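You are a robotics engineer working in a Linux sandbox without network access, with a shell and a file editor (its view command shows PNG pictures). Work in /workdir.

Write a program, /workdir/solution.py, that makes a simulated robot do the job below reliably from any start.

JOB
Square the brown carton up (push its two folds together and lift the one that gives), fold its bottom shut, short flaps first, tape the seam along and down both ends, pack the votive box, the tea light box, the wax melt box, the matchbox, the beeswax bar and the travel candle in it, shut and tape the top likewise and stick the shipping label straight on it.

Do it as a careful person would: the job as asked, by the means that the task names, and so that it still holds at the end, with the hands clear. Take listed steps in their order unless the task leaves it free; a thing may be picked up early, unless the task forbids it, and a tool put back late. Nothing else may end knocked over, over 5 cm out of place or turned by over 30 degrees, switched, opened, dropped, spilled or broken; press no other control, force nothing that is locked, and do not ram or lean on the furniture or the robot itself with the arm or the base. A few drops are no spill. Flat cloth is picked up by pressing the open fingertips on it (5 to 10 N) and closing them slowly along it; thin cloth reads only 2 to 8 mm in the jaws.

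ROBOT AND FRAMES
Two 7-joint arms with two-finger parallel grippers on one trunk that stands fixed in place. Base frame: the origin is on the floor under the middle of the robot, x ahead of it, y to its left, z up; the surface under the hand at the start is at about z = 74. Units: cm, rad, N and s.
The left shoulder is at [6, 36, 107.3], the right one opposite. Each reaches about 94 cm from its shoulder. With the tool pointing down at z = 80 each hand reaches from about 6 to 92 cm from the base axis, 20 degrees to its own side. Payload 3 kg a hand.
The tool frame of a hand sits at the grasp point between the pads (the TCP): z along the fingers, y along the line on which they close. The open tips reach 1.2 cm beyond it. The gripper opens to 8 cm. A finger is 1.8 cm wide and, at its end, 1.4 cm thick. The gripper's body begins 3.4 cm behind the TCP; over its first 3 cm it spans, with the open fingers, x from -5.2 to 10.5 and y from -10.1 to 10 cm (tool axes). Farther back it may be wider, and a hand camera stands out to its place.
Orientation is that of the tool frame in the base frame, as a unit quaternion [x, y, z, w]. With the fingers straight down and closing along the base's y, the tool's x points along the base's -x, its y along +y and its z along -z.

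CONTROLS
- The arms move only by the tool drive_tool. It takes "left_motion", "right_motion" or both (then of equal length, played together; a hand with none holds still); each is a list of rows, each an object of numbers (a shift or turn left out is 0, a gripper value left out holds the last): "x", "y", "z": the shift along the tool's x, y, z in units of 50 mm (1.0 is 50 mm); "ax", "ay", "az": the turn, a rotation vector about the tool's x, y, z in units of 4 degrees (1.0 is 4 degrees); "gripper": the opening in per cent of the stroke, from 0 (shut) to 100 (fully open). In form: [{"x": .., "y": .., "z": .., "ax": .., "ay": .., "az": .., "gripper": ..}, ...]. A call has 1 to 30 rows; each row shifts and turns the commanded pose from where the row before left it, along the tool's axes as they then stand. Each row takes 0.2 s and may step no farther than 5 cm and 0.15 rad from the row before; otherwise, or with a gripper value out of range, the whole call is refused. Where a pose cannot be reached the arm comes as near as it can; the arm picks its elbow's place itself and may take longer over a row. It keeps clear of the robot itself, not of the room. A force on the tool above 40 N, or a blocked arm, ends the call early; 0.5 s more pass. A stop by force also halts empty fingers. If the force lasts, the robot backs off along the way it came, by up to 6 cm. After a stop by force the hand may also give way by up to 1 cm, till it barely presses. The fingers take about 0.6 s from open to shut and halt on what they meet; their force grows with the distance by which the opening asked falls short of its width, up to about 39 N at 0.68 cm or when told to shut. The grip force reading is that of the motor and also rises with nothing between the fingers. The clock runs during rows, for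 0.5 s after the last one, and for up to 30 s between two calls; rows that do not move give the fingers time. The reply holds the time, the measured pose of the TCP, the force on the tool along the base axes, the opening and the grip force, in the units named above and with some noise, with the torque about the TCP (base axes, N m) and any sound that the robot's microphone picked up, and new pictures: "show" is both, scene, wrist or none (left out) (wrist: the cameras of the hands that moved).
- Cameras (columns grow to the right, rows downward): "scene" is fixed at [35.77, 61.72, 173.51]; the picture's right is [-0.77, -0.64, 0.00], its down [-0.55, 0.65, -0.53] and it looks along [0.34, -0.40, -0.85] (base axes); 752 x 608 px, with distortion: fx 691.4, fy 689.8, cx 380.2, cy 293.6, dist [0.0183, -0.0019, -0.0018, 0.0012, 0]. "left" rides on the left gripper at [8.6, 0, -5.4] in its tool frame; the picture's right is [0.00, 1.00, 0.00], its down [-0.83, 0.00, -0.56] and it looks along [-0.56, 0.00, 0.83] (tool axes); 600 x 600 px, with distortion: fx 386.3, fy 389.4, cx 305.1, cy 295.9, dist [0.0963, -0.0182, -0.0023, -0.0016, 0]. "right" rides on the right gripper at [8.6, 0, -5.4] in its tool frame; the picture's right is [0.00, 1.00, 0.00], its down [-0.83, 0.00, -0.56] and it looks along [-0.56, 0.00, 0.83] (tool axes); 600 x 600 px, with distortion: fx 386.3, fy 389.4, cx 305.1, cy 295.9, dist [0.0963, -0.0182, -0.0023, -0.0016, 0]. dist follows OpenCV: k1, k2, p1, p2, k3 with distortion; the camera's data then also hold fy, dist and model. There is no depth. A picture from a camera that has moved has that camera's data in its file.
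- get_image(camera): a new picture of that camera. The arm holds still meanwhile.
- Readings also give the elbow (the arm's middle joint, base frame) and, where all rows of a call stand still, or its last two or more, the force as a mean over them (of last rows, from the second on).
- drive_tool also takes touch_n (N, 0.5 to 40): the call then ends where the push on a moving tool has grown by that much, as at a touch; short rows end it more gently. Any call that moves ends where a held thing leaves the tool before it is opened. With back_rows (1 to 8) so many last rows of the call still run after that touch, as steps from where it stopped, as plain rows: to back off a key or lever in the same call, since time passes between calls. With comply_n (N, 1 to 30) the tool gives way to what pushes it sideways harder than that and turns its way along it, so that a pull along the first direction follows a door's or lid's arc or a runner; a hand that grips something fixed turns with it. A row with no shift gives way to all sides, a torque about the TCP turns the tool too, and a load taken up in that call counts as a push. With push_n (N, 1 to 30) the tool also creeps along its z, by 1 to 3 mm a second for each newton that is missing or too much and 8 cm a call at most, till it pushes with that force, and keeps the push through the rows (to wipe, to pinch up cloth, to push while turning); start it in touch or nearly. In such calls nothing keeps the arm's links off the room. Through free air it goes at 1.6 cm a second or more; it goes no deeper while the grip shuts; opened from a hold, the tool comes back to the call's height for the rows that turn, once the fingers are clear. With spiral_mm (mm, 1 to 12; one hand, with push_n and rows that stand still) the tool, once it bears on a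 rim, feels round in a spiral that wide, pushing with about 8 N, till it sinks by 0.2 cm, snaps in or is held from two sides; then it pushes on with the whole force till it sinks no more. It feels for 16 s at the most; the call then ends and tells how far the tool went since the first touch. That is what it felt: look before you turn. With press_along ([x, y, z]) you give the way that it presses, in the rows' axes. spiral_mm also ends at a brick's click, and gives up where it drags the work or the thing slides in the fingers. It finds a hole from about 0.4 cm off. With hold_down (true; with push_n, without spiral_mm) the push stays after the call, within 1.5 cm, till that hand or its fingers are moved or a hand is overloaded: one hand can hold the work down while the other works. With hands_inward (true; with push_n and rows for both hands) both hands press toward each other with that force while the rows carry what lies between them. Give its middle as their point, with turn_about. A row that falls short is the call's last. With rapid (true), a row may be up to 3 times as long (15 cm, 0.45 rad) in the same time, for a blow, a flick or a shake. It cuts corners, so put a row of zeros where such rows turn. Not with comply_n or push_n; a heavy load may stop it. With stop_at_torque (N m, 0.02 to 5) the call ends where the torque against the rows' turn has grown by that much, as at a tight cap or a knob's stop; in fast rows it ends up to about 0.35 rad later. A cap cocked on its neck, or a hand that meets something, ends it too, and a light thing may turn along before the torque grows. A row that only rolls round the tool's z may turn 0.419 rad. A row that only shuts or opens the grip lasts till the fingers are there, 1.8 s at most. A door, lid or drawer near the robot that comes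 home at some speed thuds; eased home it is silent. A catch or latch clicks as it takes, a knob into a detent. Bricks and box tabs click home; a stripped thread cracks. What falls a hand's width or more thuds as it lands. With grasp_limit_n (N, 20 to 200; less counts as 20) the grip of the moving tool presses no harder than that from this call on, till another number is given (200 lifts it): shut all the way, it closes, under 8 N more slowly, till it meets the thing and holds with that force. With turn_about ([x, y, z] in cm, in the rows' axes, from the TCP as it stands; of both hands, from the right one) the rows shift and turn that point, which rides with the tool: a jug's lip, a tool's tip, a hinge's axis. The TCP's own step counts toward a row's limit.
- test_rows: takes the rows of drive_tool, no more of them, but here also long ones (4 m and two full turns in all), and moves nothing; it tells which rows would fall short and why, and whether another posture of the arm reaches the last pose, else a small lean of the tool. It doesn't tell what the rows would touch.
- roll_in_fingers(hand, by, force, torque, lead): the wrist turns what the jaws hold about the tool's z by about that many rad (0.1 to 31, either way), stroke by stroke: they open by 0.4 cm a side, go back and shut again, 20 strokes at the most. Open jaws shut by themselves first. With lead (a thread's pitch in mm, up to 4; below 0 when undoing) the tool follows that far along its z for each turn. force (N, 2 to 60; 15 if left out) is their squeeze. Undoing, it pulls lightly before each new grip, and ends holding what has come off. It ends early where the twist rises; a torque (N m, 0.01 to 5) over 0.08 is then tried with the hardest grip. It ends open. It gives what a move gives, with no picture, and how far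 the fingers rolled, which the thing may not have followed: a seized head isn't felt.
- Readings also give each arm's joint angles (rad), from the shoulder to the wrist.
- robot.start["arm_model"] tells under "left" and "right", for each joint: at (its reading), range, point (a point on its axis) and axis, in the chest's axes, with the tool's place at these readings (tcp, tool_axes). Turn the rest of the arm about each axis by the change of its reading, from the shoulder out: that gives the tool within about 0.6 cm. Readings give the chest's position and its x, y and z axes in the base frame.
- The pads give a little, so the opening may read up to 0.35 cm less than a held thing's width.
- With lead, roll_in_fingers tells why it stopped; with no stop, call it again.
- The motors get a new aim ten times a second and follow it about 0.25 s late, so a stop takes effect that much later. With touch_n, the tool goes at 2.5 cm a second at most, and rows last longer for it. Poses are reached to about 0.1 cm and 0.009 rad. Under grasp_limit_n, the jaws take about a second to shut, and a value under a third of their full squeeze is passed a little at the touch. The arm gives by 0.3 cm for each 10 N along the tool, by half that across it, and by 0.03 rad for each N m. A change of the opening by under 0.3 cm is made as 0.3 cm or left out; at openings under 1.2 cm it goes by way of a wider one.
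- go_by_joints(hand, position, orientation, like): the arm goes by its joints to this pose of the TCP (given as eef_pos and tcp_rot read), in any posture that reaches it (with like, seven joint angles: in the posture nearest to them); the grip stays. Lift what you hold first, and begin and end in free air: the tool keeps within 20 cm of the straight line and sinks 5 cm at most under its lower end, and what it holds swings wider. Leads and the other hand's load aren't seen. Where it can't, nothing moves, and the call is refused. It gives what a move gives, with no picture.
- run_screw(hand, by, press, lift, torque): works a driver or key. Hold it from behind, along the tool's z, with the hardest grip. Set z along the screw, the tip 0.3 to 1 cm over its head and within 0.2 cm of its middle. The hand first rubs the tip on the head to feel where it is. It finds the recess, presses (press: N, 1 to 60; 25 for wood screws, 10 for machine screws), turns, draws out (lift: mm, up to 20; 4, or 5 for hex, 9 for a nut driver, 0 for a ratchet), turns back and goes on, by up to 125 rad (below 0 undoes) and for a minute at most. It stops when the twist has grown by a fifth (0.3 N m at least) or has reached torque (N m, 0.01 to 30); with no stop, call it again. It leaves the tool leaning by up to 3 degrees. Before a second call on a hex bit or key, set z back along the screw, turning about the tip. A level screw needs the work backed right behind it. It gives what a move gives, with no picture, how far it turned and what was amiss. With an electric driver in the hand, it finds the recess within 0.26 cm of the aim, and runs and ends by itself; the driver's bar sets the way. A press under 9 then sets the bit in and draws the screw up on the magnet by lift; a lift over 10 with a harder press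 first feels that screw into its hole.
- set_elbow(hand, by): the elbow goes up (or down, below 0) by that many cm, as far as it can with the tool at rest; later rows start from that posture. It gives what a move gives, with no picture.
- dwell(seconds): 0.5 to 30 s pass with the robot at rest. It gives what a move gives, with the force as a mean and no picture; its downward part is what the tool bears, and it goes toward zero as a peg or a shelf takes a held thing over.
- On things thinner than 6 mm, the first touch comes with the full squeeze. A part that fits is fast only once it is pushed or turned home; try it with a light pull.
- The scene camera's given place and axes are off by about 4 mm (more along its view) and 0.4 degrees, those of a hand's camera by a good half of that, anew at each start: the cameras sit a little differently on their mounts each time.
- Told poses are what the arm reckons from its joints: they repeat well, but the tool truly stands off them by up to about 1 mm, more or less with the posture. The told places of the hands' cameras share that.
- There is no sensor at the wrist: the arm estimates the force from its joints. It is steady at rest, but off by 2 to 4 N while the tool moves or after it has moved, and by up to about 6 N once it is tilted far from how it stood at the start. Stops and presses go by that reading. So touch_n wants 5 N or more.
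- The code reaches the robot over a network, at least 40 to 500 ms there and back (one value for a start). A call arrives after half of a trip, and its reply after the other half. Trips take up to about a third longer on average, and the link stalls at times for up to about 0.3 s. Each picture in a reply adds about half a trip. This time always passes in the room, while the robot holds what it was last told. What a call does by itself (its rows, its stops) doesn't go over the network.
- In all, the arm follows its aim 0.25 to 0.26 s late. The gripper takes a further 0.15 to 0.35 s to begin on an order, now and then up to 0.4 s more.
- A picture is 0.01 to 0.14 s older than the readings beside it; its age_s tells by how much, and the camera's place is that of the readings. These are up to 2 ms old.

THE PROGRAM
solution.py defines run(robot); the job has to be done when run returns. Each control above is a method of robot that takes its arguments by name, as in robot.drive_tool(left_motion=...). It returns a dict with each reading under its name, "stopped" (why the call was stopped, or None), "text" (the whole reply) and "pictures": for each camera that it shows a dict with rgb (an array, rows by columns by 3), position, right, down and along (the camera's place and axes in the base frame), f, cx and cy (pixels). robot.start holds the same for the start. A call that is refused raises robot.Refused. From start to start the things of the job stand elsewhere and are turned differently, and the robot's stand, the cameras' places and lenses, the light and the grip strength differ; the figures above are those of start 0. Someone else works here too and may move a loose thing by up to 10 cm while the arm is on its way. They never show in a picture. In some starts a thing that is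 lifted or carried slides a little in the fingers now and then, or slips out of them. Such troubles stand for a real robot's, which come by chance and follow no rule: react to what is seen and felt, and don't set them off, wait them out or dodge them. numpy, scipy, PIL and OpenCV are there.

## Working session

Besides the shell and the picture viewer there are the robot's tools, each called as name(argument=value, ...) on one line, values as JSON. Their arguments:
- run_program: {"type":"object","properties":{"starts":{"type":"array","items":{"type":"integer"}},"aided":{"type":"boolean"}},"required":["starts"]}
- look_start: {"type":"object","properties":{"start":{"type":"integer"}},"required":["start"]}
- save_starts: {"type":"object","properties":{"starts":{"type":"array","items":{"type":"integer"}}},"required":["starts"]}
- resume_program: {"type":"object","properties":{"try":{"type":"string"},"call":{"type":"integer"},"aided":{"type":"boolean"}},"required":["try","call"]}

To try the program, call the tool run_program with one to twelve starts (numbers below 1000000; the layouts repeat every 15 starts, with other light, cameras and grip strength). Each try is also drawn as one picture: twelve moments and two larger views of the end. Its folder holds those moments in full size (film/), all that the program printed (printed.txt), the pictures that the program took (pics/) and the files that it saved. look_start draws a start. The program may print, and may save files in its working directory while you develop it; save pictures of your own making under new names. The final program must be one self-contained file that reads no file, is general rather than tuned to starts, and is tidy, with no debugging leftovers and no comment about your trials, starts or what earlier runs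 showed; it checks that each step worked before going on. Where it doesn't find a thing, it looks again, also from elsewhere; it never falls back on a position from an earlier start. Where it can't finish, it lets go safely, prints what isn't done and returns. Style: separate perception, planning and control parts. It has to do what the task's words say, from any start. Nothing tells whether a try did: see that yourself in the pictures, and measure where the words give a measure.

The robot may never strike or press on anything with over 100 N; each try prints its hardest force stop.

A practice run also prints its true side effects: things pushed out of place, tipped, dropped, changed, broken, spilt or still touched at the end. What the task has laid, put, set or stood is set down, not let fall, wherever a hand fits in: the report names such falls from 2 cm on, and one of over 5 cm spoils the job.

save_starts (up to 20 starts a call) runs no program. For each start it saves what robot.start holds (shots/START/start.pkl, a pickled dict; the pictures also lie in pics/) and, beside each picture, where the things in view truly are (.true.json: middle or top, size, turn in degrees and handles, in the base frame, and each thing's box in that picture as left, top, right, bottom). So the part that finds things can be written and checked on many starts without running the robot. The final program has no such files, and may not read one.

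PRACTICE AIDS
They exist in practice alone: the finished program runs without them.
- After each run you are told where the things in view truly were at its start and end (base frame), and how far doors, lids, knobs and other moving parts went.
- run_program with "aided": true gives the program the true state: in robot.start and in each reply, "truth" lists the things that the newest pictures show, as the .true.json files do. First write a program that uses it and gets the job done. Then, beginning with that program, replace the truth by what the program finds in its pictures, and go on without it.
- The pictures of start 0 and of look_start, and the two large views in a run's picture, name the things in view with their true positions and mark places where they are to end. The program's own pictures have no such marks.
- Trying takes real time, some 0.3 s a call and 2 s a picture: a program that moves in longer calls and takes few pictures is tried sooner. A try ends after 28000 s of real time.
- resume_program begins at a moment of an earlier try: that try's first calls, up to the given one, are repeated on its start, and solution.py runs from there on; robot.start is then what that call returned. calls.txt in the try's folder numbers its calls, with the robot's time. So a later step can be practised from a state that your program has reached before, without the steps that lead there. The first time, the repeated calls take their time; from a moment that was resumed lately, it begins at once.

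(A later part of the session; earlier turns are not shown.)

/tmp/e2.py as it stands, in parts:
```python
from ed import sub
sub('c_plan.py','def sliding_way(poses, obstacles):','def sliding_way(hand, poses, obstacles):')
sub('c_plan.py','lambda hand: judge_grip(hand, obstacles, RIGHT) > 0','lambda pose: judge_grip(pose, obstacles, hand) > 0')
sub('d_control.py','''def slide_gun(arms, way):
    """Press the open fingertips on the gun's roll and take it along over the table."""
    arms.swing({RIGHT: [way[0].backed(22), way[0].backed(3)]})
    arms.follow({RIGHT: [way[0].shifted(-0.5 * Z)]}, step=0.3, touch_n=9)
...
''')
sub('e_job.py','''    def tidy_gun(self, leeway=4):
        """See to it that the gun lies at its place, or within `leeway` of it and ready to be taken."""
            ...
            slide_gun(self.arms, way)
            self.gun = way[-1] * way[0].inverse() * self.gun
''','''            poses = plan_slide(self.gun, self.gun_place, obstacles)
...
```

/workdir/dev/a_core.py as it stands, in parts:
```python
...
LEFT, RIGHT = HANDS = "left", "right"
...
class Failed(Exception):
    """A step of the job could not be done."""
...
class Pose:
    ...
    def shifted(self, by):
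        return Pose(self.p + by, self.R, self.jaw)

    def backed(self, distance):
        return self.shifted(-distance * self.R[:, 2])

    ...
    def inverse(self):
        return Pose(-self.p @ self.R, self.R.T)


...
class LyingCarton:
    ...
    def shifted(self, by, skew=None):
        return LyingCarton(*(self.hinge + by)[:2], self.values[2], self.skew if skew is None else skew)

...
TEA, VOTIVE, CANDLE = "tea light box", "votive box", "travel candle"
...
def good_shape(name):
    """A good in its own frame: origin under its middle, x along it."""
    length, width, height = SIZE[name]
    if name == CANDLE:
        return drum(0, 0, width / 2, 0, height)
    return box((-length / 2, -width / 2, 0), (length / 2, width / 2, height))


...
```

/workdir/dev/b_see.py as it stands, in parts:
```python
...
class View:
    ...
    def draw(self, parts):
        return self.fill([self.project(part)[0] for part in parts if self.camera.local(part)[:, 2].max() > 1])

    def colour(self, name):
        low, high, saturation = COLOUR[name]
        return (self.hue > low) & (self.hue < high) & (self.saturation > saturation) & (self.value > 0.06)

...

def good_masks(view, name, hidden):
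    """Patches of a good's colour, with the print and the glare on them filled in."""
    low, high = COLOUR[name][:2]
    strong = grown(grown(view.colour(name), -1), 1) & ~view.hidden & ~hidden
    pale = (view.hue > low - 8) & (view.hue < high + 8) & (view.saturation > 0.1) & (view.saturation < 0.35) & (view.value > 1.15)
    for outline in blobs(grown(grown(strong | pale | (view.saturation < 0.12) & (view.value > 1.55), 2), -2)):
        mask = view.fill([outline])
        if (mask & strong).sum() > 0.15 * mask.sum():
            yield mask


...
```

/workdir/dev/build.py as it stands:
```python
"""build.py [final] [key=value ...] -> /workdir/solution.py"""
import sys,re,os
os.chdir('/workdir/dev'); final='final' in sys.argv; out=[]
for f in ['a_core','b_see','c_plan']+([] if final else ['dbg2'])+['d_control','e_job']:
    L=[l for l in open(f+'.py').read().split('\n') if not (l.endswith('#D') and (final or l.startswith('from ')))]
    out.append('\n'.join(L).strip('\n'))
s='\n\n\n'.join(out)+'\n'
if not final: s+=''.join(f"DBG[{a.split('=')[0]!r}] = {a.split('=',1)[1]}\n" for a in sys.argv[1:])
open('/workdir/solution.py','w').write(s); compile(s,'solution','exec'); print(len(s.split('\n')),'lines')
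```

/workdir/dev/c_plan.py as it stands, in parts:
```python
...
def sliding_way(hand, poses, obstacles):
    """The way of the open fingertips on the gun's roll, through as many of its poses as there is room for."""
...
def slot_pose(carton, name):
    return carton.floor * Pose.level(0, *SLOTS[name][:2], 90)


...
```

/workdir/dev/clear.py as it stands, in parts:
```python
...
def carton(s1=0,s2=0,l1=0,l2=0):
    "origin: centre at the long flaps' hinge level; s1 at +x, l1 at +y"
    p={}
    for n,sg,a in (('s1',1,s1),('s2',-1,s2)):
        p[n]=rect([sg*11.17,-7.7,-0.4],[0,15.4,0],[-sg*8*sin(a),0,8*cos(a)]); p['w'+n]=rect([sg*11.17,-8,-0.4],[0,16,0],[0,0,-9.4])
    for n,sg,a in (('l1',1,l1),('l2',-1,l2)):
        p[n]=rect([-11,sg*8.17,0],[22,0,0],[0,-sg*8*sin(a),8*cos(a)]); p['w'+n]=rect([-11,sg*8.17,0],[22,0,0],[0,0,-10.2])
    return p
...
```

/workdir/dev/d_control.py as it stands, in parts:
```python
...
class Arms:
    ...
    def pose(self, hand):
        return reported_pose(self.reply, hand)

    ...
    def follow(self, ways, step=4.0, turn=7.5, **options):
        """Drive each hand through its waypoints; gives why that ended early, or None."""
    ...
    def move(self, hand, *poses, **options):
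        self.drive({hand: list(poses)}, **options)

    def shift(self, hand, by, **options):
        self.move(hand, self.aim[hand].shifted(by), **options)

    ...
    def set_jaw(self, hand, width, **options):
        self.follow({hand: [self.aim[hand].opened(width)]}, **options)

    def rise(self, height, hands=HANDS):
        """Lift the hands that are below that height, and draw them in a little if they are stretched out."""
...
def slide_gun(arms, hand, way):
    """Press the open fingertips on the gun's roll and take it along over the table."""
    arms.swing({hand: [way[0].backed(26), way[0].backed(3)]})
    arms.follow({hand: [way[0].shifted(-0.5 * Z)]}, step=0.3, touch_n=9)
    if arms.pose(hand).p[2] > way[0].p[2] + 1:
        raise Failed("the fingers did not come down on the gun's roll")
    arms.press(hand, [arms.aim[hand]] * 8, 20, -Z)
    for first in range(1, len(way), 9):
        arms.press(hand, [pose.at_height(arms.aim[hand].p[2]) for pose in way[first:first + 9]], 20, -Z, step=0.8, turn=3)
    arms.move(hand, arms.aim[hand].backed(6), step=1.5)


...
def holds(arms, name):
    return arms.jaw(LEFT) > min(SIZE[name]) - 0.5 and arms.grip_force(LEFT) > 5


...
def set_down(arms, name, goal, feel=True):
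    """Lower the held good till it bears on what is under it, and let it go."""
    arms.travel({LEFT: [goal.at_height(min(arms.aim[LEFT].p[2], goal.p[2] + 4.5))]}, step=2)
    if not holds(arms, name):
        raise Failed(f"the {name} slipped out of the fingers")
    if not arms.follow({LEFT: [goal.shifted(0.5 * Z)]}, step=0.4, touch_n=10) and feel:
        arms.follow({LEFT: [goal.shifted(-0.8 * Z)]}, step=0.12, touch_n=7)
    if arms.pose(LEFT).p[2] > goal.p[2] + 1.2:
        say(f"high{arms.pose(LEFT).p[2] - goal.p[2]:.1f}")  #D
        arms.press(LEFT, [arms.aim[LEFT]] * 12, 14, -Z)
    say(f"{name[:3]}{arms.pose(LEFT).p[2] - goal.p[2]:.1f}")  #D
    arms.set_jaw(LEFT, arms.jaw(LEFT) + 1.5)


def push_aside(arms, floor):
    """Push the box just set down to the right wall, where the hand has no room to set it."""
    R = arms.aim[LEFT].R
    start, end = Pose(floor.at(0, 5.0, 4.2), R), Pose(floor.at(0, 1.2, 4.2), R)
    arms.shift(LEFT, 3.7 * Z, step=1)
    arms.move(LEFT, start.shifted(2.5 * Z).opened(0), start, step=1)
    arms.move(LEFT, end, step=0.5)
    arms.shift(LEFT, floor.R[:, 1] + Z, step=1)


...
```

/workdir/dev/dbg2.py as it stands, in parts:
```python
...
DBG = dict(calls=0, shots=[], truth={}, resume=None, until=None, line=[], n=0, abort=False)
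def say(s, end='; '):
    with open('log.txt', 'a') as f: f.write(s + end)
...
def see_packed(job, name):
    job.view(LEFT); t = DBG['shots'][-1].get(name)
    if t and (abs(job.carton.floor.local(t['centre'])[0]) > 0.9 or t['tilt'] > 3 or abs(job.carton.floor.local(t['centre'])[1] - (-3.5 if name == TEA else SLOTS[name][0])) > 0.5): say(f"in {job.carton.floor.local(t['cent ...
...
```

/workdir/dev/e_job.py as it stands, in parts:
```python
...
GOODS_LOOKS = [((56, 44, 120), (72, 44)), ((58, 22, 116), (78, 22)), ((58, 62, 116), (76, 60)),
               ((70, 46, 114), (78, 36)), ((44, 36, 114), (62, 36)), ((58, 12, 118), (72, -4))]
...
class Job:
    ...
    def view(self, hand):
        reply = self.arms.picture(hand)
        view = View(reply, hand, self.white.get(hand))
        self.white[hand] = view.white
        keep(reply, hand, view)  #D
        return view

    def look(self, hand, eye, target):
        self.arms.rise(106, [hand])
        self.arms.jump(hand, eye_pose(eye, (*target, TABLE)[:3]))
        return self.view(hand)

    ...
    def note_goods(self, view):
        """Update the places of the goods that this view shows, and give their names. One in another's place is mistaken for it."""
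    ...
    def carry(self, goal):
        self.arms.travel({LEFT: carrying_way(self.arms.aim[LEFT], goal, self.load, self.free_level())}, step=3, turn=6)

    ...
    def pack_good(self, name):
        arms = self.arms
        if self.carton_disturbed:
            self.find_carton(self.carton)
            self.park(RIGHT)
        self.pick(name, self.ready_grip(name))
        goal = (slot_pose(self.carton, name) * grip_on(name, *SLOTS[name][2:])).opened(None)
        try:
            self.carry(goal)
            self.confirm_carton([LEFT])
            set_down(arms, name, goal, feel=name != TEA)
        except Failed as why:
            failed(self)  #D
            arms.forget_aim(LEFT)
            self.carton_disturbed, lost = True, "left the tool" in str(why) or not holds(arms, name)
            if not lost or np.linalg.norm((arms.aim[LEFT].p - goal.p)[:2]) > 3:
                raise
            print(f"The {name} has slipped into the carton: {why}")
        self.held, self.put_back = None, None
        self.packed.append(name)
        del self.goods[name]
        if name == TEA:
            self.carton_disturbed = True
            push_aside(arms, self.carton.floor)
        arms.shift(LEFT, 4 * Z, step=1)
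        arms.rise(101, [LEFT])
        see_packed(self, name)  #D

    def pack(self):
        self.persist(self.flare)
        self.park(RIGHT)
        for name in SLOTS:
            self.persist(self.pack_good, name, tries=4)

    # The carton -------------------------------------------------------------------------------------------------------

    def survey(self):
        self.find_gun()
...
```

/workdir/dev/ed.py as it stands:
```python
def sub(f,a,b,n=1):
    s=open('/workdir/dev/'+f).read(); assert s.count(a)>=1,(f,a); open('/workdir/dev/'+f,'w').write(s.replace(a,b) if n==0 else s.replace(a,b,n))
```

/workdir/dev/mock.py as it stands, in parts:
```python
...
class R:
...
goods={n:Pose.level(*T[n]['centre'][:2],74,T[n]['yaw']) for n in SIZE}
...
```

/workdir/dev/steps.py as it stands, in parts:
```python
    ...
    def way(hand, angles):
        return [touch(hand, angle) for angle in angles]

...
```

```bash
cd /workdir/dev; cat > /tmp/e3.py <<'E'
import re
src=open('/tmp/e2.py').read().replace('from ed import sub','')
calls=[]
exec(src,{'sub':lambda f,a,b:calls.append((f,a,b))})
from ed import sub
for f,a,b in calls[::-1]: sub(f,b,a)
sub('d_control.py','way[0].backed(22)','way[0].backed(26)')
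sub('e_job.py','self.gun = way[-1] * way[0].inverse() * self.gun','self.gun = way[-1] * way[0].inverse() * self.gun')
sub('b_see.py','''def good_masks(view''','''def shows_good(view, name, pose):
    """Whether the good's colour shows where it would be at this pose. Glare may hide most of it."""
    patch = view.draw([pose.carry(good_shape(name))]) & ~view.hidden
    return (view.colour(name) & patch).sum() > 0.05 * patch.sum()


def good_masks(view''')
sub('e_job.py','''        self.held, self.put_back = None, None
        self.packed.append(name)
        del self.goods[name]
        if name == TEA:
            self.carton_disturbed = True
            push_aside(arms, self.carton.floor)
        arms.shift(LEFT, 4 * Z, step=1)
        arms.rise(101, [LEFT])
        see_packed(self, name)  #D
''','''        self.held, self.put_back = None, None
        arms.shift(LEFT, 3.7 * Z, step=1)
        if name == TEA:
            self.carton_disturbed = True
            push_aside(arms, self.carton.floor)
        arms.rise(101, [LEFT])
        self.check_packed(name)

    def check_packed(self, name):
        """From above the carton: is the good in its place, or at least no longer on the table?"""
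        del self.goods[name]
        if not shows_good(self.view(LEFT), name, slot_pose(self.carton, name)):
            say(f"UNSEEN {name}")  #D
            if any(name in self.note_goods(self.look(LEFT, *look)) for look in GOODS_LOOKS):
                raise Failed(f"the {name} has not got into the carton")
            print(f"The {name} does not show at its place in the carton.")
        see_packed(self, name)  #D
        self.packed.append(name)
''')
sub('d_control.py','''    arms.shift(LEFT, 3.7 * Z, step=1)
    arms.move(LEFT, start''','''    arms.move(LEFT, start''')
sub('d_control.py','''    arms.shift(LEFT, floor.R[:, 1] + Z, step=1)
''','''    arms.move(LEFT, end.shifted(floor.R[:, 1] + Z), end.shifted(floor.R[:, 1] + 5 * Z), step=1)
''')
sub('dbg2.py',"job.view(LEFT); t = DBG","t = DBG")
E
./rp /tmp/e3.py; grep -n "def tidy_gun" -A 18 e_job.py; cat ed.py; cat mock.py | head -60
```

```text
372:    def tidy_gun(self, leeway=4):
373-        """See to it that the gun lies at its place, or within `leeway` of it and ready to be taken."""
374-        left_hand = [self.arms.pose(LEFT).carry(box(*corners)) for corners in hand_boxes(8)]
375-        obstacles = np.vstack([cloud([*self.carton.parts(), self.feeder, BACK_OF_TABLE, *left_hand]), goods_cloud(self.goods)])
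376-        for _ in range(6):
377-            self.find_gun()
378-            off, (x, y, _) = self.gun.apart(self.gun_place), self.gun.p
379-            if off < 3 or off < leeway and judge_grip(gun_grasp(self.gun).opened(6), obstacles, RIGHT) > 0:
380-                return
381-            self.refit_gun(self.look(RIGHT, (min(x, 77), min(y - 22, -18), 108), self.gun.p))
382-            way = sliding_way(plan_slide(self.gun, self.gun_place, obstacles), obstacles)
383-            say(f"stray {self.gun.p[0]:.0f},{self.gun.p[1]:.0f},{self.gun.yaw:.0f} n{len(way)}")  #D
384-            if len(way) < 2:
385-                raise Failed("the tape gun lies out of reach")
386-            slide_gun(self.arms, way)
387-            self.gun = way[-1] * way[0].inverse() * self.gun
388-        raise Failed("the tape gun does not get back to its place")
389-
390-    def pick_gun(self):
def sub(f,a,b,n=1):
    s=open('/workdir/dev/'+f).read(); assert s.count(a)>=1,(f,a); open('/workdir/dev/'+f,'w').write(s.replace(a,b) if n==0 else s.replace(a,b,n))
"""Dry run of solution.py: kinematic robot, perception replaced by nominal answers; prints reach problems."""
import sys,os,pickle,types,numpy as np
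from layouts import truth
os.makedirs('/tmp/mock',exist_ok=True); os.chdir('/tmp/mock')
G={}; exec(compile(open('/workdir/solution.py').read(),'solution.py','exec'),G); globals().update({k:v for k,v in G.items() if k[0]!='_'})
k=int(sys.argv[1]); T={**truth(k+15),**truth(k)}; S=pickle.load(open(f'/workdir/shots/{k}/start.pkl','rb'))
if 'DBG' in G: G['DBG'].update(resume=None,until=None); G['failed']=lambda j:__import__('traceback').print_exc(limit=-2); G['say']=G['keep']=G['tlog']=G['rep']=G['cmp_flat']=G['cmp_carton']=G['see_packed']=lambda *a,**k:None
class R:
    Refused=type('Refused',(Exception,),{}); start=S; n=0; t=0
    P={h:reported_pose(S,h) for h in HANDS}; w={h:8 for h in HANDS}
    def reply(s):
        s.n+=1; r=dict(stopped=None,text='heard: rip, snap',pictures=S['pictures'])
        for h in HANDS: r.update({h+'_eef_pos':s.P[h].p,h+'_tcp_rot':Rotation.from_matrix(s.P[h].R).as_quat(),h+'_force':[0,0,0],h+'_torque':[0,-s.n*0.2,0],h+'_gripper_width':s.w[h],h+'_elbow':S[h+'_elbow'],h+'_joint angles':S[h+'_joint angles']})
        return r
    def check(s,h):
        import traceback
        sp,ro=spare_reach(h,s.P[h]),wrist_roll(h,s.P[h]); f=[t.name for t in traceback.extract_stack()][-7:-3]
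        if sp<0.5 and (h,f[0],f[1]) not in seen: seen.add((h,f[0],f[1])); print(' reach',h,f,s.P[h].p.round(),round(sp,1))
    def drive_tool(s,**a):
        for h in HANDS:
            for r in a.get(h+'_motion',[]):
                d=np.array([r[c] for c in 'xyz'])*5; v=np.array([r['a'+c] for c in 'xyz'])*np.radians(4); assert np.linalg.norm(d)<=5 and np.linalg.norm(v)<=.15
                s.P[h]=s.P[h]*Pose(d,Rotation.from_rotvec(v).as_matrix()); s.check(h)
                if 'gripper' in r:
                    s.w[h]=r['gripper']/12.5
                    if not r['gripper']: s.w[h]=2.2 if h==RIGHT else SIZE[G['cur']][1] if 'cur' in G else 0
        s.t+=0.8+0.2*len(a.get('left_motion') or a['right_motion']); return s.reply()
    def go_by_joints(s,hand,position,orientation,like): s.P[hand]=Pose(position,Rotation.from_quat(orientation).as_matrix()); s.check(hand); s.t+=3; return s.reply()
    def get_image(s,camera): s.n+=1; return dict(text='',pictures=S['pictures'])
    def test_rows(s,**a): return dict(text='')
    def dwell(s,seconds): return s.reply()
seen=set(); t=T['brown carton']; yaw=t['yaw']+90; c0=LyingCarton(*(np.array(t['centre'])-11*heading(yaw+90))[:2],yaw,2)
g=T.get('red tape gun',dict(centre=[74,-22],yaw=5)); gun=Pose.level(*g['centre'][:2],GUN_LEVEL,g['yaw']); lab=Pose.level(*T['shipping label']['centre'],T['shipping label']['yaw']+90)
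goods={n:Pose.level(*T[n]['centre'][:2],74,T[n]['yaw']) for n in SIZE}
G.update(View=lambda *a:types.SimpleNamespace(white=1),find_flat_carton=lambda v:c0,fit_lying_carton=lambda v,g,*a,**k:(g,1),fit_standing_carton=lambda v,g,*a,**k:(g,1),
  agreement=lambda *a:1,seam_taped=lambda v,t:__import__('traceback').extract_stack()[-3].name=='shut_and_tape',find_table_end=lambda v:62,fit_gun_seat=lambda *a:np.zeros(4),fit_gun=lambda *a:(gun,1),fit_label=lambda v,z=None:(lab if z is None else Pose.level(63,5.5,z,0),1),find_goods=lambda v,names,*a,**k:{n:goods[n] for n in names})
exec(open('/workdir/dev/mock_extra.py').read())
J=G['Job']; pk,mv=J.pick,J.move_good
def pick(s,name,*a): G['cur']=name; return pk(s,name,*a)
def move(s,name,grip,place): mv(s,name,grip,place); goods[name]=place
J.pick,J.move_good=pick,move
sc=G['set_creases']
def creases(*a):
    try: sc(*a)
    except G['Failed']: pass
G['set_creases']=creases
r=R(); G['run'](r); print(r.n,'calls',round(r.t),'s')
```

```bash
cd /workdir/dev; cat > /tmp/e4.py <<'E'
from ed import sub
sub('e_job.py','''            self.carton_disturbed, lost = True, "left the tool" in str(why) or not holds(arms, name)
            if not lost or np.linalg.norm((arms.aim[LEFT].p - goal.p)[:2]) > 3:
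                raise
            print(f"The {name} has slipped into the carton: {why}")
        self.held, self.put_back = None, None
        arms.shift(LEFT, 3.7 * Z, step=1)
        if name == TEA:
            self.carton_disturbed = True
            push_aside(arms, self.carton.floor)
        arms.rise(101, [LEFT])
        self.check_packed(name)
''','''            self.carton_disturbed, lost = True, "left the tool" in str(why) or not holds(arms, name)
            if not lost or np.linalg.norm((arms.aim[LEFT].p - goal.p)[:2]) > 20:
                raise
            print(f"The {name} has slipped out over the carton: {why}")
            arms.set_jaw(LEFT, 6)
        self.held, self.put_back = None, None
        arms.shift(LEFT, 3.7 * Z, step=1)
        if name == TEA and arms.aim[LEFT].p[2] < self.carton.rim.p[2]:
            self.carton_disturbed = True
            push_aside(arms, self.carton.floor)
        arms.rise(101, [LEFT])
        self.check_packed(name)
''')
sub('d_control.py','''        arms.follow({LEFT: [goal.shifted(-0.8 * Z)]}, step=0.12, touch_n=7)
''','''        arms.follow({LEFT: [goal.shifted(-0.8 * Z)]}, step=0.12, touch_n=7)
''')
E
./rp /tmp/e4.py; cat mock_extra.py; python build.py; timeout 500 ./rp mock.py 1 2>&1 | tail -20
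```

```text
2287 lines
  File "/workdir/dev/mock.py", line 47, in <module>
    r=R(); G['run'](r); print(r.n,'calls',round(r.t),'s')
           ~~~~~~~~^^^
  File "solution.py", line 2279, in run
    job.persist(step, tries=tries)
    ~~~~~~~~~~~^^^^^^^^^^^^^^^^^^^
  File "solution.py", line 1905, in persist
    return step(*arguments)
  File "solution.py", line 2188, in shut_and_tape
    whole = self.persist(self.start_tape, tries=5, hands=[RIGHT]).finish()
            ~~~~~~~~~~~~^^^^^^^^^^^^^^^^^^^^^^^^^^^^^^^^^^^^^^^^^
  File "solution.py", line 1905, in persist
    return step(*arguments)
  File "solution.py", line 2182, in start_tape
    taping.allow_for(self.gun_slide())
                     ~~~~~~~~~~~~~~^^
  File "solution.py", line 2164, in gun_slide
    seat, quality = fit_gun_seat(self.view(RIGHT), self.arms.pose(RIGHT), self.gun_seat)
    ^^^^^^^^^^^^^
ValueError: too many values to unpack (expected 2)
```

```bash
cd /workdir/dev; python - <<'E'
s=open('mock.py').read()
s=s.replace("fit_gun_seat=lambda *a:np.zeros(4)","fit_gun_seat=lambda *a:(np.zeros(4),1),shows_good=lambda *a:True")
s=s.replace("text='heard: rip, snap',","text='heard: snap' if 'cut' in [t.name for t in __import__('traceback').extract_stack()] else 'heard: rip',")
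s=s.replace("h+'_torque':[0,-s.n*0.2,0],","h+'_torque':[0,0,0],h+'_finger_force':25,")
open('mock.py','w').write(s)
E
timeout 500 ./rp mock.py 1 2>&1 | tail -20
```

```text
The carton is packed, taped and labelled.
482 calls 953 s
```

```bash
cd /workdir/dev
mkdir -p /workdir/bak; cp *.py /workdir/bak/
```

```text
(no output)
```

run_program(starts=[40,41,43,44,45,46,47,48,49,50,51,52], aided=true)

```text
start 40: the program ran to its end; ended at 1064 s after 586 calls; force stops 0; side effects: none; picture: runs/095_start40/film.png
truly, at the start (base frame, cm): brown carton middle [73.0, 18.0, 74.2], turned -90.0 degrees; votive box middle [63.5, 42.0, 76.1], turned 167.0 degrees; brown carton inside top [68.5, 18.0, 82.3], turned -90.0 degrees; tea light box middle [75.0, 38.0, 75.7], turned -59.0 degrees; wax melt box middle [88.9, 46.8, 75.4], turned -88.0 degrees; matchbox middle [90.4, 14.2, 74.9], turned -41.0 degrees; beeswax bar middle [81.7, 48.4, 75.1], turned 114.0 degrees; travel candle middle [55.8, 43.9, 75.8], turned -68.0 degrees; shipping label middle [77.5, -34.0, 81.5], turned -90.0 degrees; brown carton back bottom flap middle [63.9, 2.0, 75.1], turned to 0.0 degrees (shut 90.0, open 0.0); brown carton right bottom flap middle [64.3, -1.0, 74.5], turned to -0.0 degrees (shut 90.0, open 0.0); brown carton left bottom flap middle [64.3, 21.0, 74.8], turned to 0.0 degrees (shut 90.0, open 0.0); brown carton back wall middle [73.0, 2.0, 75.1], turned to 178.0 degrees (shut 90.0, open 0.0); brown carton front bottom flap middle [63.9, 18.0, 74.2], turned to 0.0 degrees (shut 90.0, open 0.0); red tape gun middle [73.9, -19.1, 76.9], turned 10.0 degrees; brown carton left wall middle [73.0, 21.0, 74.8], turned to 2.0 degrees (shut 90.0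, open 0.0)
truly, at the end (base frame, cm): brown carton middle [63.0, 15.6, 79.2], turned 0.0 degrees; shipping label middle [63.3, 4.0, 84.5], turned -90.0 degrees; brown carton left top flap middle [56.2, 7.5, 83.9], turned to 90.0 degrees (shut 90.0, open 0.0); brown carton front top flap middle [63.0, 11.5, 84.3], turned to 90.3 degrees (shut 90.0, open 0.0); brown carton left wall middle [52.2, 7.4, 79.2], turned to 87.7 degrees (shut 90.0, open 0.0); brown carton back top flap middle [63.7, 3.3, 84.3], turned to 90.1 degrees (shut 90.0, open 0.0); brown carton right top flap middle [70.5, 7.3, 83.9], turned to 90.0 degrees (shut 90.0, open 0.0); brown carton front bottom flap middle [63.0, 11.5, 74.2], turned to 90.0 degrees (shut 90.0, open 0.0); brown carton back wall middle [63.7, -0.8, 79.2], turned to 92.3 degrees (shut 90.0, open 0.0); brown carton right wall middle [74.5, 7.4, 79.2], turned to 87.7 degrees (shut 90.0, open 0.0); brown carton back bottom flap middle [63.7, 3.3, 74.2], turned to 90.0 degrees (shut 90.0, open 0.0)
truly, parts that move: brown carton back bottom flap turns from 90 (shut) to 0 (open) degrees: 0 at the start, -2.5 to 90.3 on the way, 90 at the end; brown carton right bottom flap turns from 90 (shut) to 0 (open) degrees: -0 at the start, -0 to 121.1 on the way, 89.8 at the end; brown carton left bottom flap turns from 90 (shut) to 0 (open) degrees: 0 at the start, 0 to 120.8 on the way, 89.7 at the end; brown carton back wall turns from 90 (shut) to 0 (open) degrees: 178 at the start, 45 to 178 on the way, 92.3 at the end; brown carton front bottom flap turns from 90 (shut) to 0 (open) degrees: 0 at the start, -1.5 to 90.3 on the way, 90 at the end; brown carton left wall turns from 90 (shut) to 0 (open) degrees: 2 at the start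, 2 to 110.1 on the way, 87.7 at the end; brown carton right wall turns from 90 (shut) to 0 (open) degrees: 2 at the start, 2 to 135 on the way, 87.7 at the end; brown carton left top flap turns from 90 (shut) to 0 (open) degrees: 0 at the start, 0 to 119.1 on the way, 90 at the end
Trying again: stopped in row 8 (left hand): the held thing left the tool; the commanded pose is now the measured one
The carton is packed, taped and labelled.

start 41: the program ran to its end; ended at 1380 s after 723 calls; force stops 0; side effects: none; picture: runs/095_start41/film.png
truly, at the start (base frame, cm): brown carton middle [73.0, 13.0, 74.2], turned -90.0 degrees; votive box middle [64.1, 35.0, 76.1], turned 16.0 degrees; brown carton inside top [68.5, 13.0, 82.3], turned -90.0 degrees; tea light box middle [62.7, 51.4, 75.7], turned 135.0 degrees; wax melt box middle [85.7, 52.2, 75.4], turned 72.0 degrees; matchbox middle [72.9, 51.0, 74.9], turned -83.0 degrees; beeswax bar middle [76.0, 35.2, 75.1], turned -173.0 degrees; travel candle middle [84.7, 31.7, 75.8], turned 138.0 degrees; shipping label middle [77.5, -39.0, 81.5], turned -90.0 degrees; brown carton back bottom flap middle [63.9, -3.0, 75.1], turned to 0.0 degrees (shut 90.0, open 0.0); brown carton right bottom flap middle [64.3, -6.0, 74.5], turned to -0.0 degrees (shut 90.0, open 0.0); brown carton left bottom flap middle [64.3, 16.0, 74.8], turned to 0.0 degrees (shut 90.0, open 0.0); brown carton front bottom flap middle [63.9, 13.0, 74.2], turned to 0.0 degrees (shut 90.0, open 0.0); brown carton left wall middle [73.0, 16.0, 74.8], turned to 2.0 degrees (shut 90.0, open 0.0); brown carton back wall middle [73.0, -3.0, 75.1], turned to 178.0 degrees (shut 90.0, open 0.0)
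truly, at the end (base frame, cm): brown carton middle [62.9, 14.2, 79.2], turned -1.0 degrees; shipping label middle [62.8, 2.9, 84.5], turned -92.0 degrees; brown carton left top flap middle [55.8, 6.2, 83.9], turned to 90.0 degrees (shut 90.0, open 0.0); brown carton front top flap middle [62.8, 10.1, 84.3], turned to 90.3 degrees (shut 90.0, open 0.0); brown carton left wall middle [51.7, 6.2, 79.2], turned to 88.4 degrees (shut 90.0, open 0.0); brown carton back top flap middle [63.0, 1.9, 84.3], turned to 90.1 degrees (shut 90.0, open 0.0); brown carton right top flap middle [70.0, 5.7, 83.9], turned to 90.0 degrees (shut 90.0, open 0.0); brown carton front bottom flap middle [62.8, 10.1, 74.2], turned to 90.0 degrees (shut 90.0, open 0.0); brown carton back wall middle [62.9, -2.2, 79.2], turned to 91.6 degrees (shut 90.0, open 0.0); brown carton right wall middle [74.1, 5.7, 79.2], turned to 88.4 degrees (shut 90.0, open 0.0); brown carton back bottom flap middle [63.0, 1.9, 74.2], turned to 90.0 degrees (shut 90.0, open 0.0)
truly, parts that move: brown carton back bottom flap turns from 90 (shut) to 0 (open) degrees: 0 at the start, -2.6 to 90.3 on the way, 90 at the end; brown carton right bottom flap turns from 90 (shut) to 0 (open) degrees: -0 at the start, -0 to 119.8 on the way, 89.7 at the end; brown carton left bottom flap turns from 90 (shut) to 0 (open) degrees: 0 at the start, 0 to 120.6 on the way, 89.7 at the end; brown carton front bottom flap turns from 90 (shut) to 0 (open) degrees: 0 at the start, -1.5 to 90.3 on the way, 90 at the end; brown carton left wall turns from 90 (shut) to 0 (open) degrees: 2 at the start, 2 to 110 on the way, 88.4 at the end; brown carton back wall turns from 90 (shut) to 0 (open) degrees: 178 at the start, 45 to 178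 on the way, 91.6 at the end; brown carton left top flap turns from 90 (shut) to 0 (open) degrees: 0 at the start, 0 to 119.9 on the way, 90 at the end; brown carton front top flap turns from 90 (shut) to 0 (open) degrees: 0 at the start, -90.2 to 90.3 on the way, 90.3 at the end
Trying again: stopped in row 9 (left hand): the force on the tool changed by as much as was asked; the commanded pose now lies on the row's line, as far along as the tool got
Trying again: the tape tore on the way
Trying again: the tape tore on the way
Trying again: the tape tore on the way
Trying again: the label has stayed on the finger
The carton is packed, taped and labelled.

start 43: the program ran to its end; ended at 1039 s after 555 calls; force stops 0; side effects: none; picture: runs/095_start43/film.png
truly, at the start (base frame, cm): brown carton middle [64.2, 15.3, 74.2], turned -82.0 degrees; votive box middle [58.6, 44.3, 76.1], turned -99.0 degrees; brown carton inside top [59.8, 14.7, 82.3], turned -82.0 degrees; tea light box middle [72.5, 55.8, 75.7], turned 121.0 degrees; wax melt box middle [82.8, 26.6, 75.4], turned -94.0 degrees; matchbox middle [91.5, 50.8, 74.9], turned 168.0 degrees; beeswax bar middle [69.1, 42.1, 75.1], turned 102.0 degrees; travel candle middle [78.7, 40.8, 75.8], turned 153.0 degrees; shipping label middle [69.4, -37.1, 81.5], turned -117.0 degrees; brown carton back wall middle [66.3, -0.5, 75.1], turned to 178.0 degrees (shut 90.0, open 0.0); brown carton left bottom flap middle [55.1, 17.2, 74.8], turned to 0.0 degrees (shut 90.0, open 0.0); brown carton right wall middle [66.7, -3.5, 74.5], turned to 2.0 degrees (shut 90.0, open 0.0); brown carton back bottom flap middle [57.2, -1.7, 75.1], turned to 0.0 degrees (shut 90.0, open 0.0);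 brown carton right bottom flap middle [58.0, -4.7, 74.5], turned to -0.0 degrees (shut 90.0, open 0.0); brown carton back top flap middle [75.3, 0.7, 75.1], turned to 0.0 degrees (shut 90.0, open 0.0); brown carton right top flap middle [75.3, -2.4, 74.5], turned to -0.0 degrees (shut 90.0, open 0.0)
truly, at the end (base frame, cm): brown carton middle [62.8, 17.3, 79.2], turned 1.0 degrees; shipping label middle [63.3, 5.7, 84.5], turned -89.0 degrees; brown carton left top flap middle [56.1, 9.2, 83.9], turned to 90.0 degrees (shut 90.0, open 0.0); brown carton front top flap middle [62.9, 13.3, 84.3], turned to 90.3 degrees (shut 90.0, open 0.0); brown carton left wall middle [52.0, 9.0, 79.2], turned to 87.8 degrees (shut 90.0, open 0.0); brown carton back top flap middle [63.6, 5.1, 84.3], turned to 90.1 degrees (shut 90.0, open 0.0); brown carton right top flap middle [70.3, 9.1, 83.9], turned to 90.0 degrees (shut 90.0, open 0.0); brown carton front bottom flap middle [62.9, 13.3, 74.2], turned to 90.0 degrees (shut 90.0, open 0.0); brown carton back wall middle [63.6, 1.0, 79.2], turned to 92.2 degrees (shut 90.0, open 0.0); brown carton right wall middle [74.4, 9.3, 79.2], turned to 87.8 degrees (shut 90.0, open 0.0); brown carton back bottom flap middle [63.6, 5.1, 74.2], turned to 90.0 degrees (shut 90.0, open 0.0); label feeder middle [71.7, -38.3, 77.7], turned -117.0 degrees
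truly, parts that move: brown carton back wall turns from 90 (shut) to 0 (open) degrees: 178 at the start, 45 to 178 on the way, 92.2 at the end; brown carton left bottom flap turns from 90 (shut) to 0 (open) degrees: 0 at the start, 0 to 115.4 on the way, 89.7 at the end; brown carton right wall turns from 90 (shut) to 0 (open) degrees: 2 at the start, 2 to 135 on the way, 87.8 at the end; brown carton back bottom flap turns from 90 (shut) to 0 (open) degrees: 0 at the start, -2.6 to 90.3 on the way, 90 at the end; brown carton right bottom flap turns from 90 (shut) to 0 (open) degrees: -0 at the start, -0 to 115.4 on the way, 89.8 at the end; brown carton back top flap turns from 90 (shut) to 0 (open) degrees: 0 at the start, -90.5 to 90.3 on the way, 90.1 at the end; brown carton right top flap turns from 90 (shut) to 0 (open) degrees: -0 at the start, -0 to 124.4 on the way, 90 at the end; brown carton left wall turns from 90 (shut) to 0 (open) degrees: 2 at the start, 2 to 109.4 on the way, 87.8 at the end
Trying again: the fingers did not close on the travel candle
The carton is packed, taped and labelled.

start 44: the program ran to its end; ended at 1284 s after 593 calls; force stops 0; side effects: none; picture: runs/095_start44/film.png
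truly, at the start (base frame, cm): brown carton middle [70.4, 6.1, 74.2], turned -95.0 degrees; votive box middle [92.9, 16.5, 76.1], turned -93.0 degrees; brown carton inside top [65.9, 6.5, 82.3], turned -95.0 degrees; tea light box middle [68.1, 43.5, 75.7], turned 138.0 degrees; wax melt box middle [92.8, 27.8, 75.4], turned -163.0 degrees; matchbox middle [72.8, 24.3, 74.9], turned 97.0 degrees; beeswax bar middle [58.6, 44.9, 75.1], turned 101.0 degrees; travel candle middle [79.0, 42.9, 75.8], turned -14.0 degrees; shipping label middle [69.6, -45.0, 81.5], turned -87.0 degrees; brown carton back wall middle [68.9, -9.8, 75.1], turned to 178.0 degrees (shut 90.0, open 0.0); brown carton back bottom flap middle [59.8, -9.0, 75.1], turned to 0.0 degrees (shut 90.0, open 0.0); red tape gun middle [73.7, -29.1, 76.9], turned 4.0 degrees; brown carton back top flap middle [78.0, -10.6, 75.1], turned to 0.0 degrees (shut 90.0, open 0.0); brown carton front bottom flap middle [61.3, 7.0, 74.2], turned to 0.0 degrees (shut 90.0, open 0.0); brown carton left wall middle [70.7, 9.1, 74.8], turned to 2.0 degrees (shut 90.0, open 0.0); label feeder middle [72.2, -44.9, 77.7], turned -87.0 degrees
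truly, at the end (base frame, cm): brown carton middle [62.7, 15.4, 79.2], turned -1.0 degrees; shipping label middle [62.8, 3.7, 84.5], turned -90.0 degrees; brown carton left top flap middle [55.7, 7.4, 83.9], turned to 90.0 degrees (shut 90.0, open 0.0); brown carton front top flap middle [62.6, 11.3, 84.3], turned to 90.3 degrees (shut 90.0, open 0.0); brown carton left wall middle [51.7, 7.3, 79.2], turned to 88.1 degrees (shut 90.0, open 0.0); brown carton back top flap middle [63.1, 3.1, 84.3], turned to 90.1 degrees (shut 90.0, open 0.0); brown carton right top flap middle [70.0, 7.0, 83.9], turned to 90.0 degrees (shut 90.0, open 0.0); brown carton front bottom flap middle [62.6, 11.3, 74.2], turned to 90.0 degrees (shut 90.0, open 0.0); brown carton back wall middle [63.0, -1.0, 79.2], turned to 91.9 degrees (shut 90.0, open 0.0); brown carton right wall middle [74.0, 7.1, 79.2], turned to 88.1 degrees (shut 90.0, open 0.0); brown carton back bottom flap middle [63.1, 3.1, 74.2], turned to 90.0 degrees (shut 90.0, open 0.0); label feeder middle [72.2, -44.9, 77.7], turned -87.0 degrees
truly, parts that move: brown carton back wall turns from 90 (shut) to 0 (open) degrees: 178 at the start, 45 to 178 on the way, 91.9 at the end; brown carton back bottom flap turns from 90 (shut) to 0 (open) degrees: 0 at the start, -2.9 to 90.3 on the way, 90 at the end; brown carton back top flap turns from 90 (shut) to 0 (open) degrees: 0 at the start, -90.5 to 90.3 on the way, 90.1 at the end; brown carton front bottom flap turns from 90 (shut) to 0 (open) degrees: 0 at the start, -1.5 to 90.3 on the way, 90 at the end; brown carton left wall turns from 90 (shut) to 0 (open) degrees: 2 at the start, 2 to 108.4 on the way, 88.1 at the end; brown carton left bottom flap turns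 from 90 (shut) to 0 (open) degrees: 0 at the start, 0 to 118.1 on the way, 89.7 at the end; brown carton right wall turns from 90 (shut) to 0 (open) degrees: 2 at the start, 2 to 135 on the way, 88.1 at the end; brown carton right bottom flap turns from 90 (shut) to 0 (open) degrees: -0 at the start, -0 to 120.3 on the way, 89.8 at the end
The carton is packed, taped and labelled.

start 45: the program ran to its end; ended at 470 s after 257 calls; force stops 3, the hardest at 52 N; side effects: none; picture: runs/095_start45/film.png
truly, at the start (base frame, cm): brown carton middle [65.7, 14.7, 74.2], turned -67.0 degrees; votive box middle [60.0, 33.2, 76.1], turned 134.0 degrees; brown carton inside top [61.6, 12.9, 82.3], turned -67.0 degrees; tea light box middle [83.7, 56.4, 75.7], turned -113.0 degrees; wax melt box middle [70.6, 45.7, 75.4], turned 22.0 degrees; matchbox middle [72.3, 35.0, 74.9], turned -101.0 degrees; beeswax bar middle [84.7, 29.0, 75.1], turned 24.0 degrees; travel candle middle [54.7, 49.6, 75.8], turned 47.0 degrees; shipping label middle [84.8, -36.6, 81.5], turned -86.0 degrees; brown carton back bottom flap middle [63.5, -3.6, 75.1], turned to 0.0 degrees (shut 90.0, open 0.0); brown carton back wall middle [72.0, 0.0, 75.1], turned to 178.0 degrees (shut 90.0, open 0.0); red tape gun middle [80.3, -19.6, 76.9], turned -4.0 degrees; brown carton back top flap middle [80.4, 3.5, 75.1], turned to 0.0 degrees (shut 90.0, open 0.0); brown carton front bottom flap middle [57.3, 11.1, 74.2], turned to 0.0 degrees (shut 90.0, open 0.0); brown carton left bottom flap middle [56.5, 14.0, 74.8], turned to 0.0 degrees (shut 90.0, open 0.0); brown carton left wall middle [64.5, 17.4, 74.8], turned to 2.0 degrees (shut 90.0, open 0.0)
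truly, at the end (base frame, cm): brown carton middle [62.3, 16.0, 79.2], turned 2.0 degrees; votive box middle [60.0, 33.2, 76.1], turned 134.0 degrees; tea light box middle [83.7, 56.4, 75.7], turned -113.0 degrees; wax melt box middle [70.6, 45.7, 75.4], turned 22.0 degrees; matchbox middle [72.3, 35.0, 74.9], turned -101.0 degrees; beeswax bar middle [84.7, 29.0, 75.1], turned 24.0 degrees; travel candle middle [54.7, 49.6, 75.8], turned 47.0 degrees; brown carton back top flap middle [63.3, -0.4, 88.4], turned to -1.2 degrees (shut 90.0, open 0.0); brown carton front top flap middle [62.3, 15.9, 88.4], turned to 1.3 degrees (shut 90.0, open 0.0); brown carton right top flap middle [74.0, 8.2, 88.0], turned to 0.0 degrees (shut 90.0, open 0.0); brown carton left top flap middle [51.6, 7.5, 88.0], turned to 0.0 degrees (shut 90.0, open 0.0); brown carton back wall middle [63.3, -0.3, 79.2], turned to 91.6 degrees (shut 90.0, open 0.0); brown carton right wall middle [74.0, 8.2, 79.2], turned to 88.4 degrees (shut 90.0, open 0.0); brown carton left wall middle [51.6, 7.5, 79.2], turned to 88.4 degrees (shut 90.0, open 0.0); brown carton back bottom flap middle [63.1, 3.7, 74.2], turned to 90.1 degrees (shut 90.0, open 0.0); brown carton front bottom flap middle [62.4, 12.0, 74.2], turned to 90.2 degrees (shut 90.0, open 0.0)
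truly, parts that move: brown carton back bottom flap turns from 90 (shut) to 0 (open) degrees: 0 at the start, -2.7 to 90.3 on the way, 90.1 at the end; brown carton back wall turns from 90 (shut) to 0 (open) degrees: 178 at the start, 45 to 178 on the way, 91.6 at the end; brown carton back top flap turns from 90 (shut) to 0 (open) degrees: 0 at the start, -1.2 to 1 on the way, -1.2 at the end; brown carton front bottom flap turns from 90 (shut) to 0 (open) degrees: 0 at the start, -1.5 to 90.3 on the way, 90.2 at the end; brown carton left bottom flap turns from 90 (shut) to 0 (open) degrees: 0 at the start, 0 to 116.8 on the way, 89.9 at the end; brown carton left wall turns from 90 (shut) to 0 (open) degrees: 2 at the start, 2 to 107.1 on the way, 88.4 at the end; brown carton right bottom flap turns from 90 (shut) to 0 (open) degrees: -0 at the start, -0 to 115.6 on the way, 90 at the end; brown carton left top flap turns from 90 (shut) to 0 (open) degrees: 0 at the start, 0 to 0 on the way, 0 at the end
Trying again: stopped in row 4 (left hand): the force on the tool passed its limit at 51 N (the readings are from after the stop); the commanded pose is now the measured one
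Trying again: stopped in row 4 (left hand): the force on the tool passed its limit at 52 N (the readings are from after the stop); the commanded pose is now the measured one
Stopped: stopped in row 4 (left hand): the force on the tool passed its limit at 51 N (the readings are from after the stop); the commanded pose is now the measured one. Not done: pack the goods; shut and tape the top; stick the label on; get the label straight; put the tape gun back.

start 46: the program ran to its end; ended at 999 s after 519 calls; force stops 0; side effects: none; picture: runs/095_start46/film.png
truly, at the start (base frame, cm): brown carton middle [73.0, 18.0, 74.2], turned -90.0 degrees; votive box middle [73.2, 57.1, 76.1], turned 25.0 degrees; brown carton inside top [68.5, 18.0, 82.3], turned -90.0 degrees; tea light box middle [73.5, 46.4, 75.7], turned -29.0 degrees; wax melt box middle [85.4, 47.4, 75.4], turned -173.0 degrees; matchbox middle [67.3, 34.0, 74.9], turned -155.0 degrees; beeswax bar middle [86.1, 36.8, 75.1], turned -153.0 degrees; travel candle middle [65.2, 56.2, 75.8], turned 12.0 degrees; shipping label middle [77.5, -34.0, 81.5], turned -90.0 degrees; brown carton back bottom flap middle [63.9, 2.0, 75.1], turned to 0.0 degrees (shut 90.0, open 0.0); brown carton right bottom flap middle [64.3, -1.0, 74.5], turned to -0.0 degrees (shut 90.0, open 0.0); brown carton right wall middle [73.0, -1.0, 74.5], turned to 2.0 degrees (shut 90.0, open 0.0); brown carton back wall middle [73.0, 2.0, 75.1], turned to 178.0 degrees (shut 90.0, open 0.0); brown carton front bottom flap middle [63.9, 18.0, 74.2], turned to 0.0 degrees (shut 90.0, open 0.0); red tape gun middle [73.9, -19.1, 76.9], turned 10.0 degrees; brown carton left bottom flap middle [64.3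, 21.0, 74.8], turned to 0.0 degrees (shut 90.0, open 0.0)
truly, at the end (base frame, cm): brown carton middle [63.2, 15.4, 79.2], turned -3.0 degrees; shipping label middle [62.8, 4.8, 84.5], turned -93.0 degrees; brown carton left top flap middle [55.8, 7.7, 83.9], turned to 90.0 degrees (shut 90.0, open 0.0); brown carton front top flap middle [63.0, 11.3, 84.3], turned to 90.3 degrees (shut 90.0, open 0.0); brown carton left wall middle [51.8, 7.8, 79.2], turned to 88.8 degrees (shut 90.0, open 0.0); brown carton back top flap middle [62.9, 3.1, 84.3], turned to 90.1 degrees (shut 90.0, open 0.0); brown carton right top flap middle [70.0, 6.8, 83.9], turned to 90.0 degrees (shut 90.0, open 0.0); brown carton front bottom flap middle [63.0, 11.3, 74.2], turned to 90.0 degrees (shut 90.0, open 0.0); brown carton back wall middle [62.7, -0.9, 79.2], turned to 91.2 degrees (shut 90.0, open 0.0); brown carton right wall middle [74.1, 6.7, 79.2], turned to 88.8 degrees (shut 90.0, open 0.0); brown carton back bottom flap middle [62.9, 3.1, 74.2], turned to 90.0 degrees (shut 90.0, open 0.0)
truly, parts that move: brown carton back bottom flap turns from 90 (shut) to 0 (open) degrees: 0 at the start, -2.6 to 90.3 on the way, 90 at the end; brown carton right bottom flap turns from 90 (shut) to 0 (open) degrees: -0 at the start, -0 to 115.6 on the way, 89.8 at the end; brown carton right wall turns from 90 (shut) to 0 (open) degrees: 2 at the start, 2 to 135 on the way, 88.8 at the end; brown carton back wall turns from 90 (shut) to 0 (open) degrees: 178 at the start, 45 to 178 on the way, 91.2 at the end; brown carton front bottom flap turns from 90 (shut) to 0 (open) degrees: 0 at the start, -1.5 to 90.3 on the way, 90 at the end; brown carton left bottom flap turns from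 90 (shut) to 0 (open) degrees: 0 at the start, 0 to 115.6 on the way, 89.7 at the end; brown carton left wall turns from 90 (shut) to 0 (open) degrees: 2 at the start, 2 to 109.4 on the way, 88.8 at the end; brown carton left top flap turns from 90 (shut) to 0 (open) degrees: 0 at the start, 0 to 120.6 on the way, 90 at the end
Trying again: the label has stayed on the finger
The carton is packed, taped and labelled.

start 47: the program ran to its end; ended at 1587 s after 761 calls; force stops 0; side effects: none; picture: runs/095_start47/film.png
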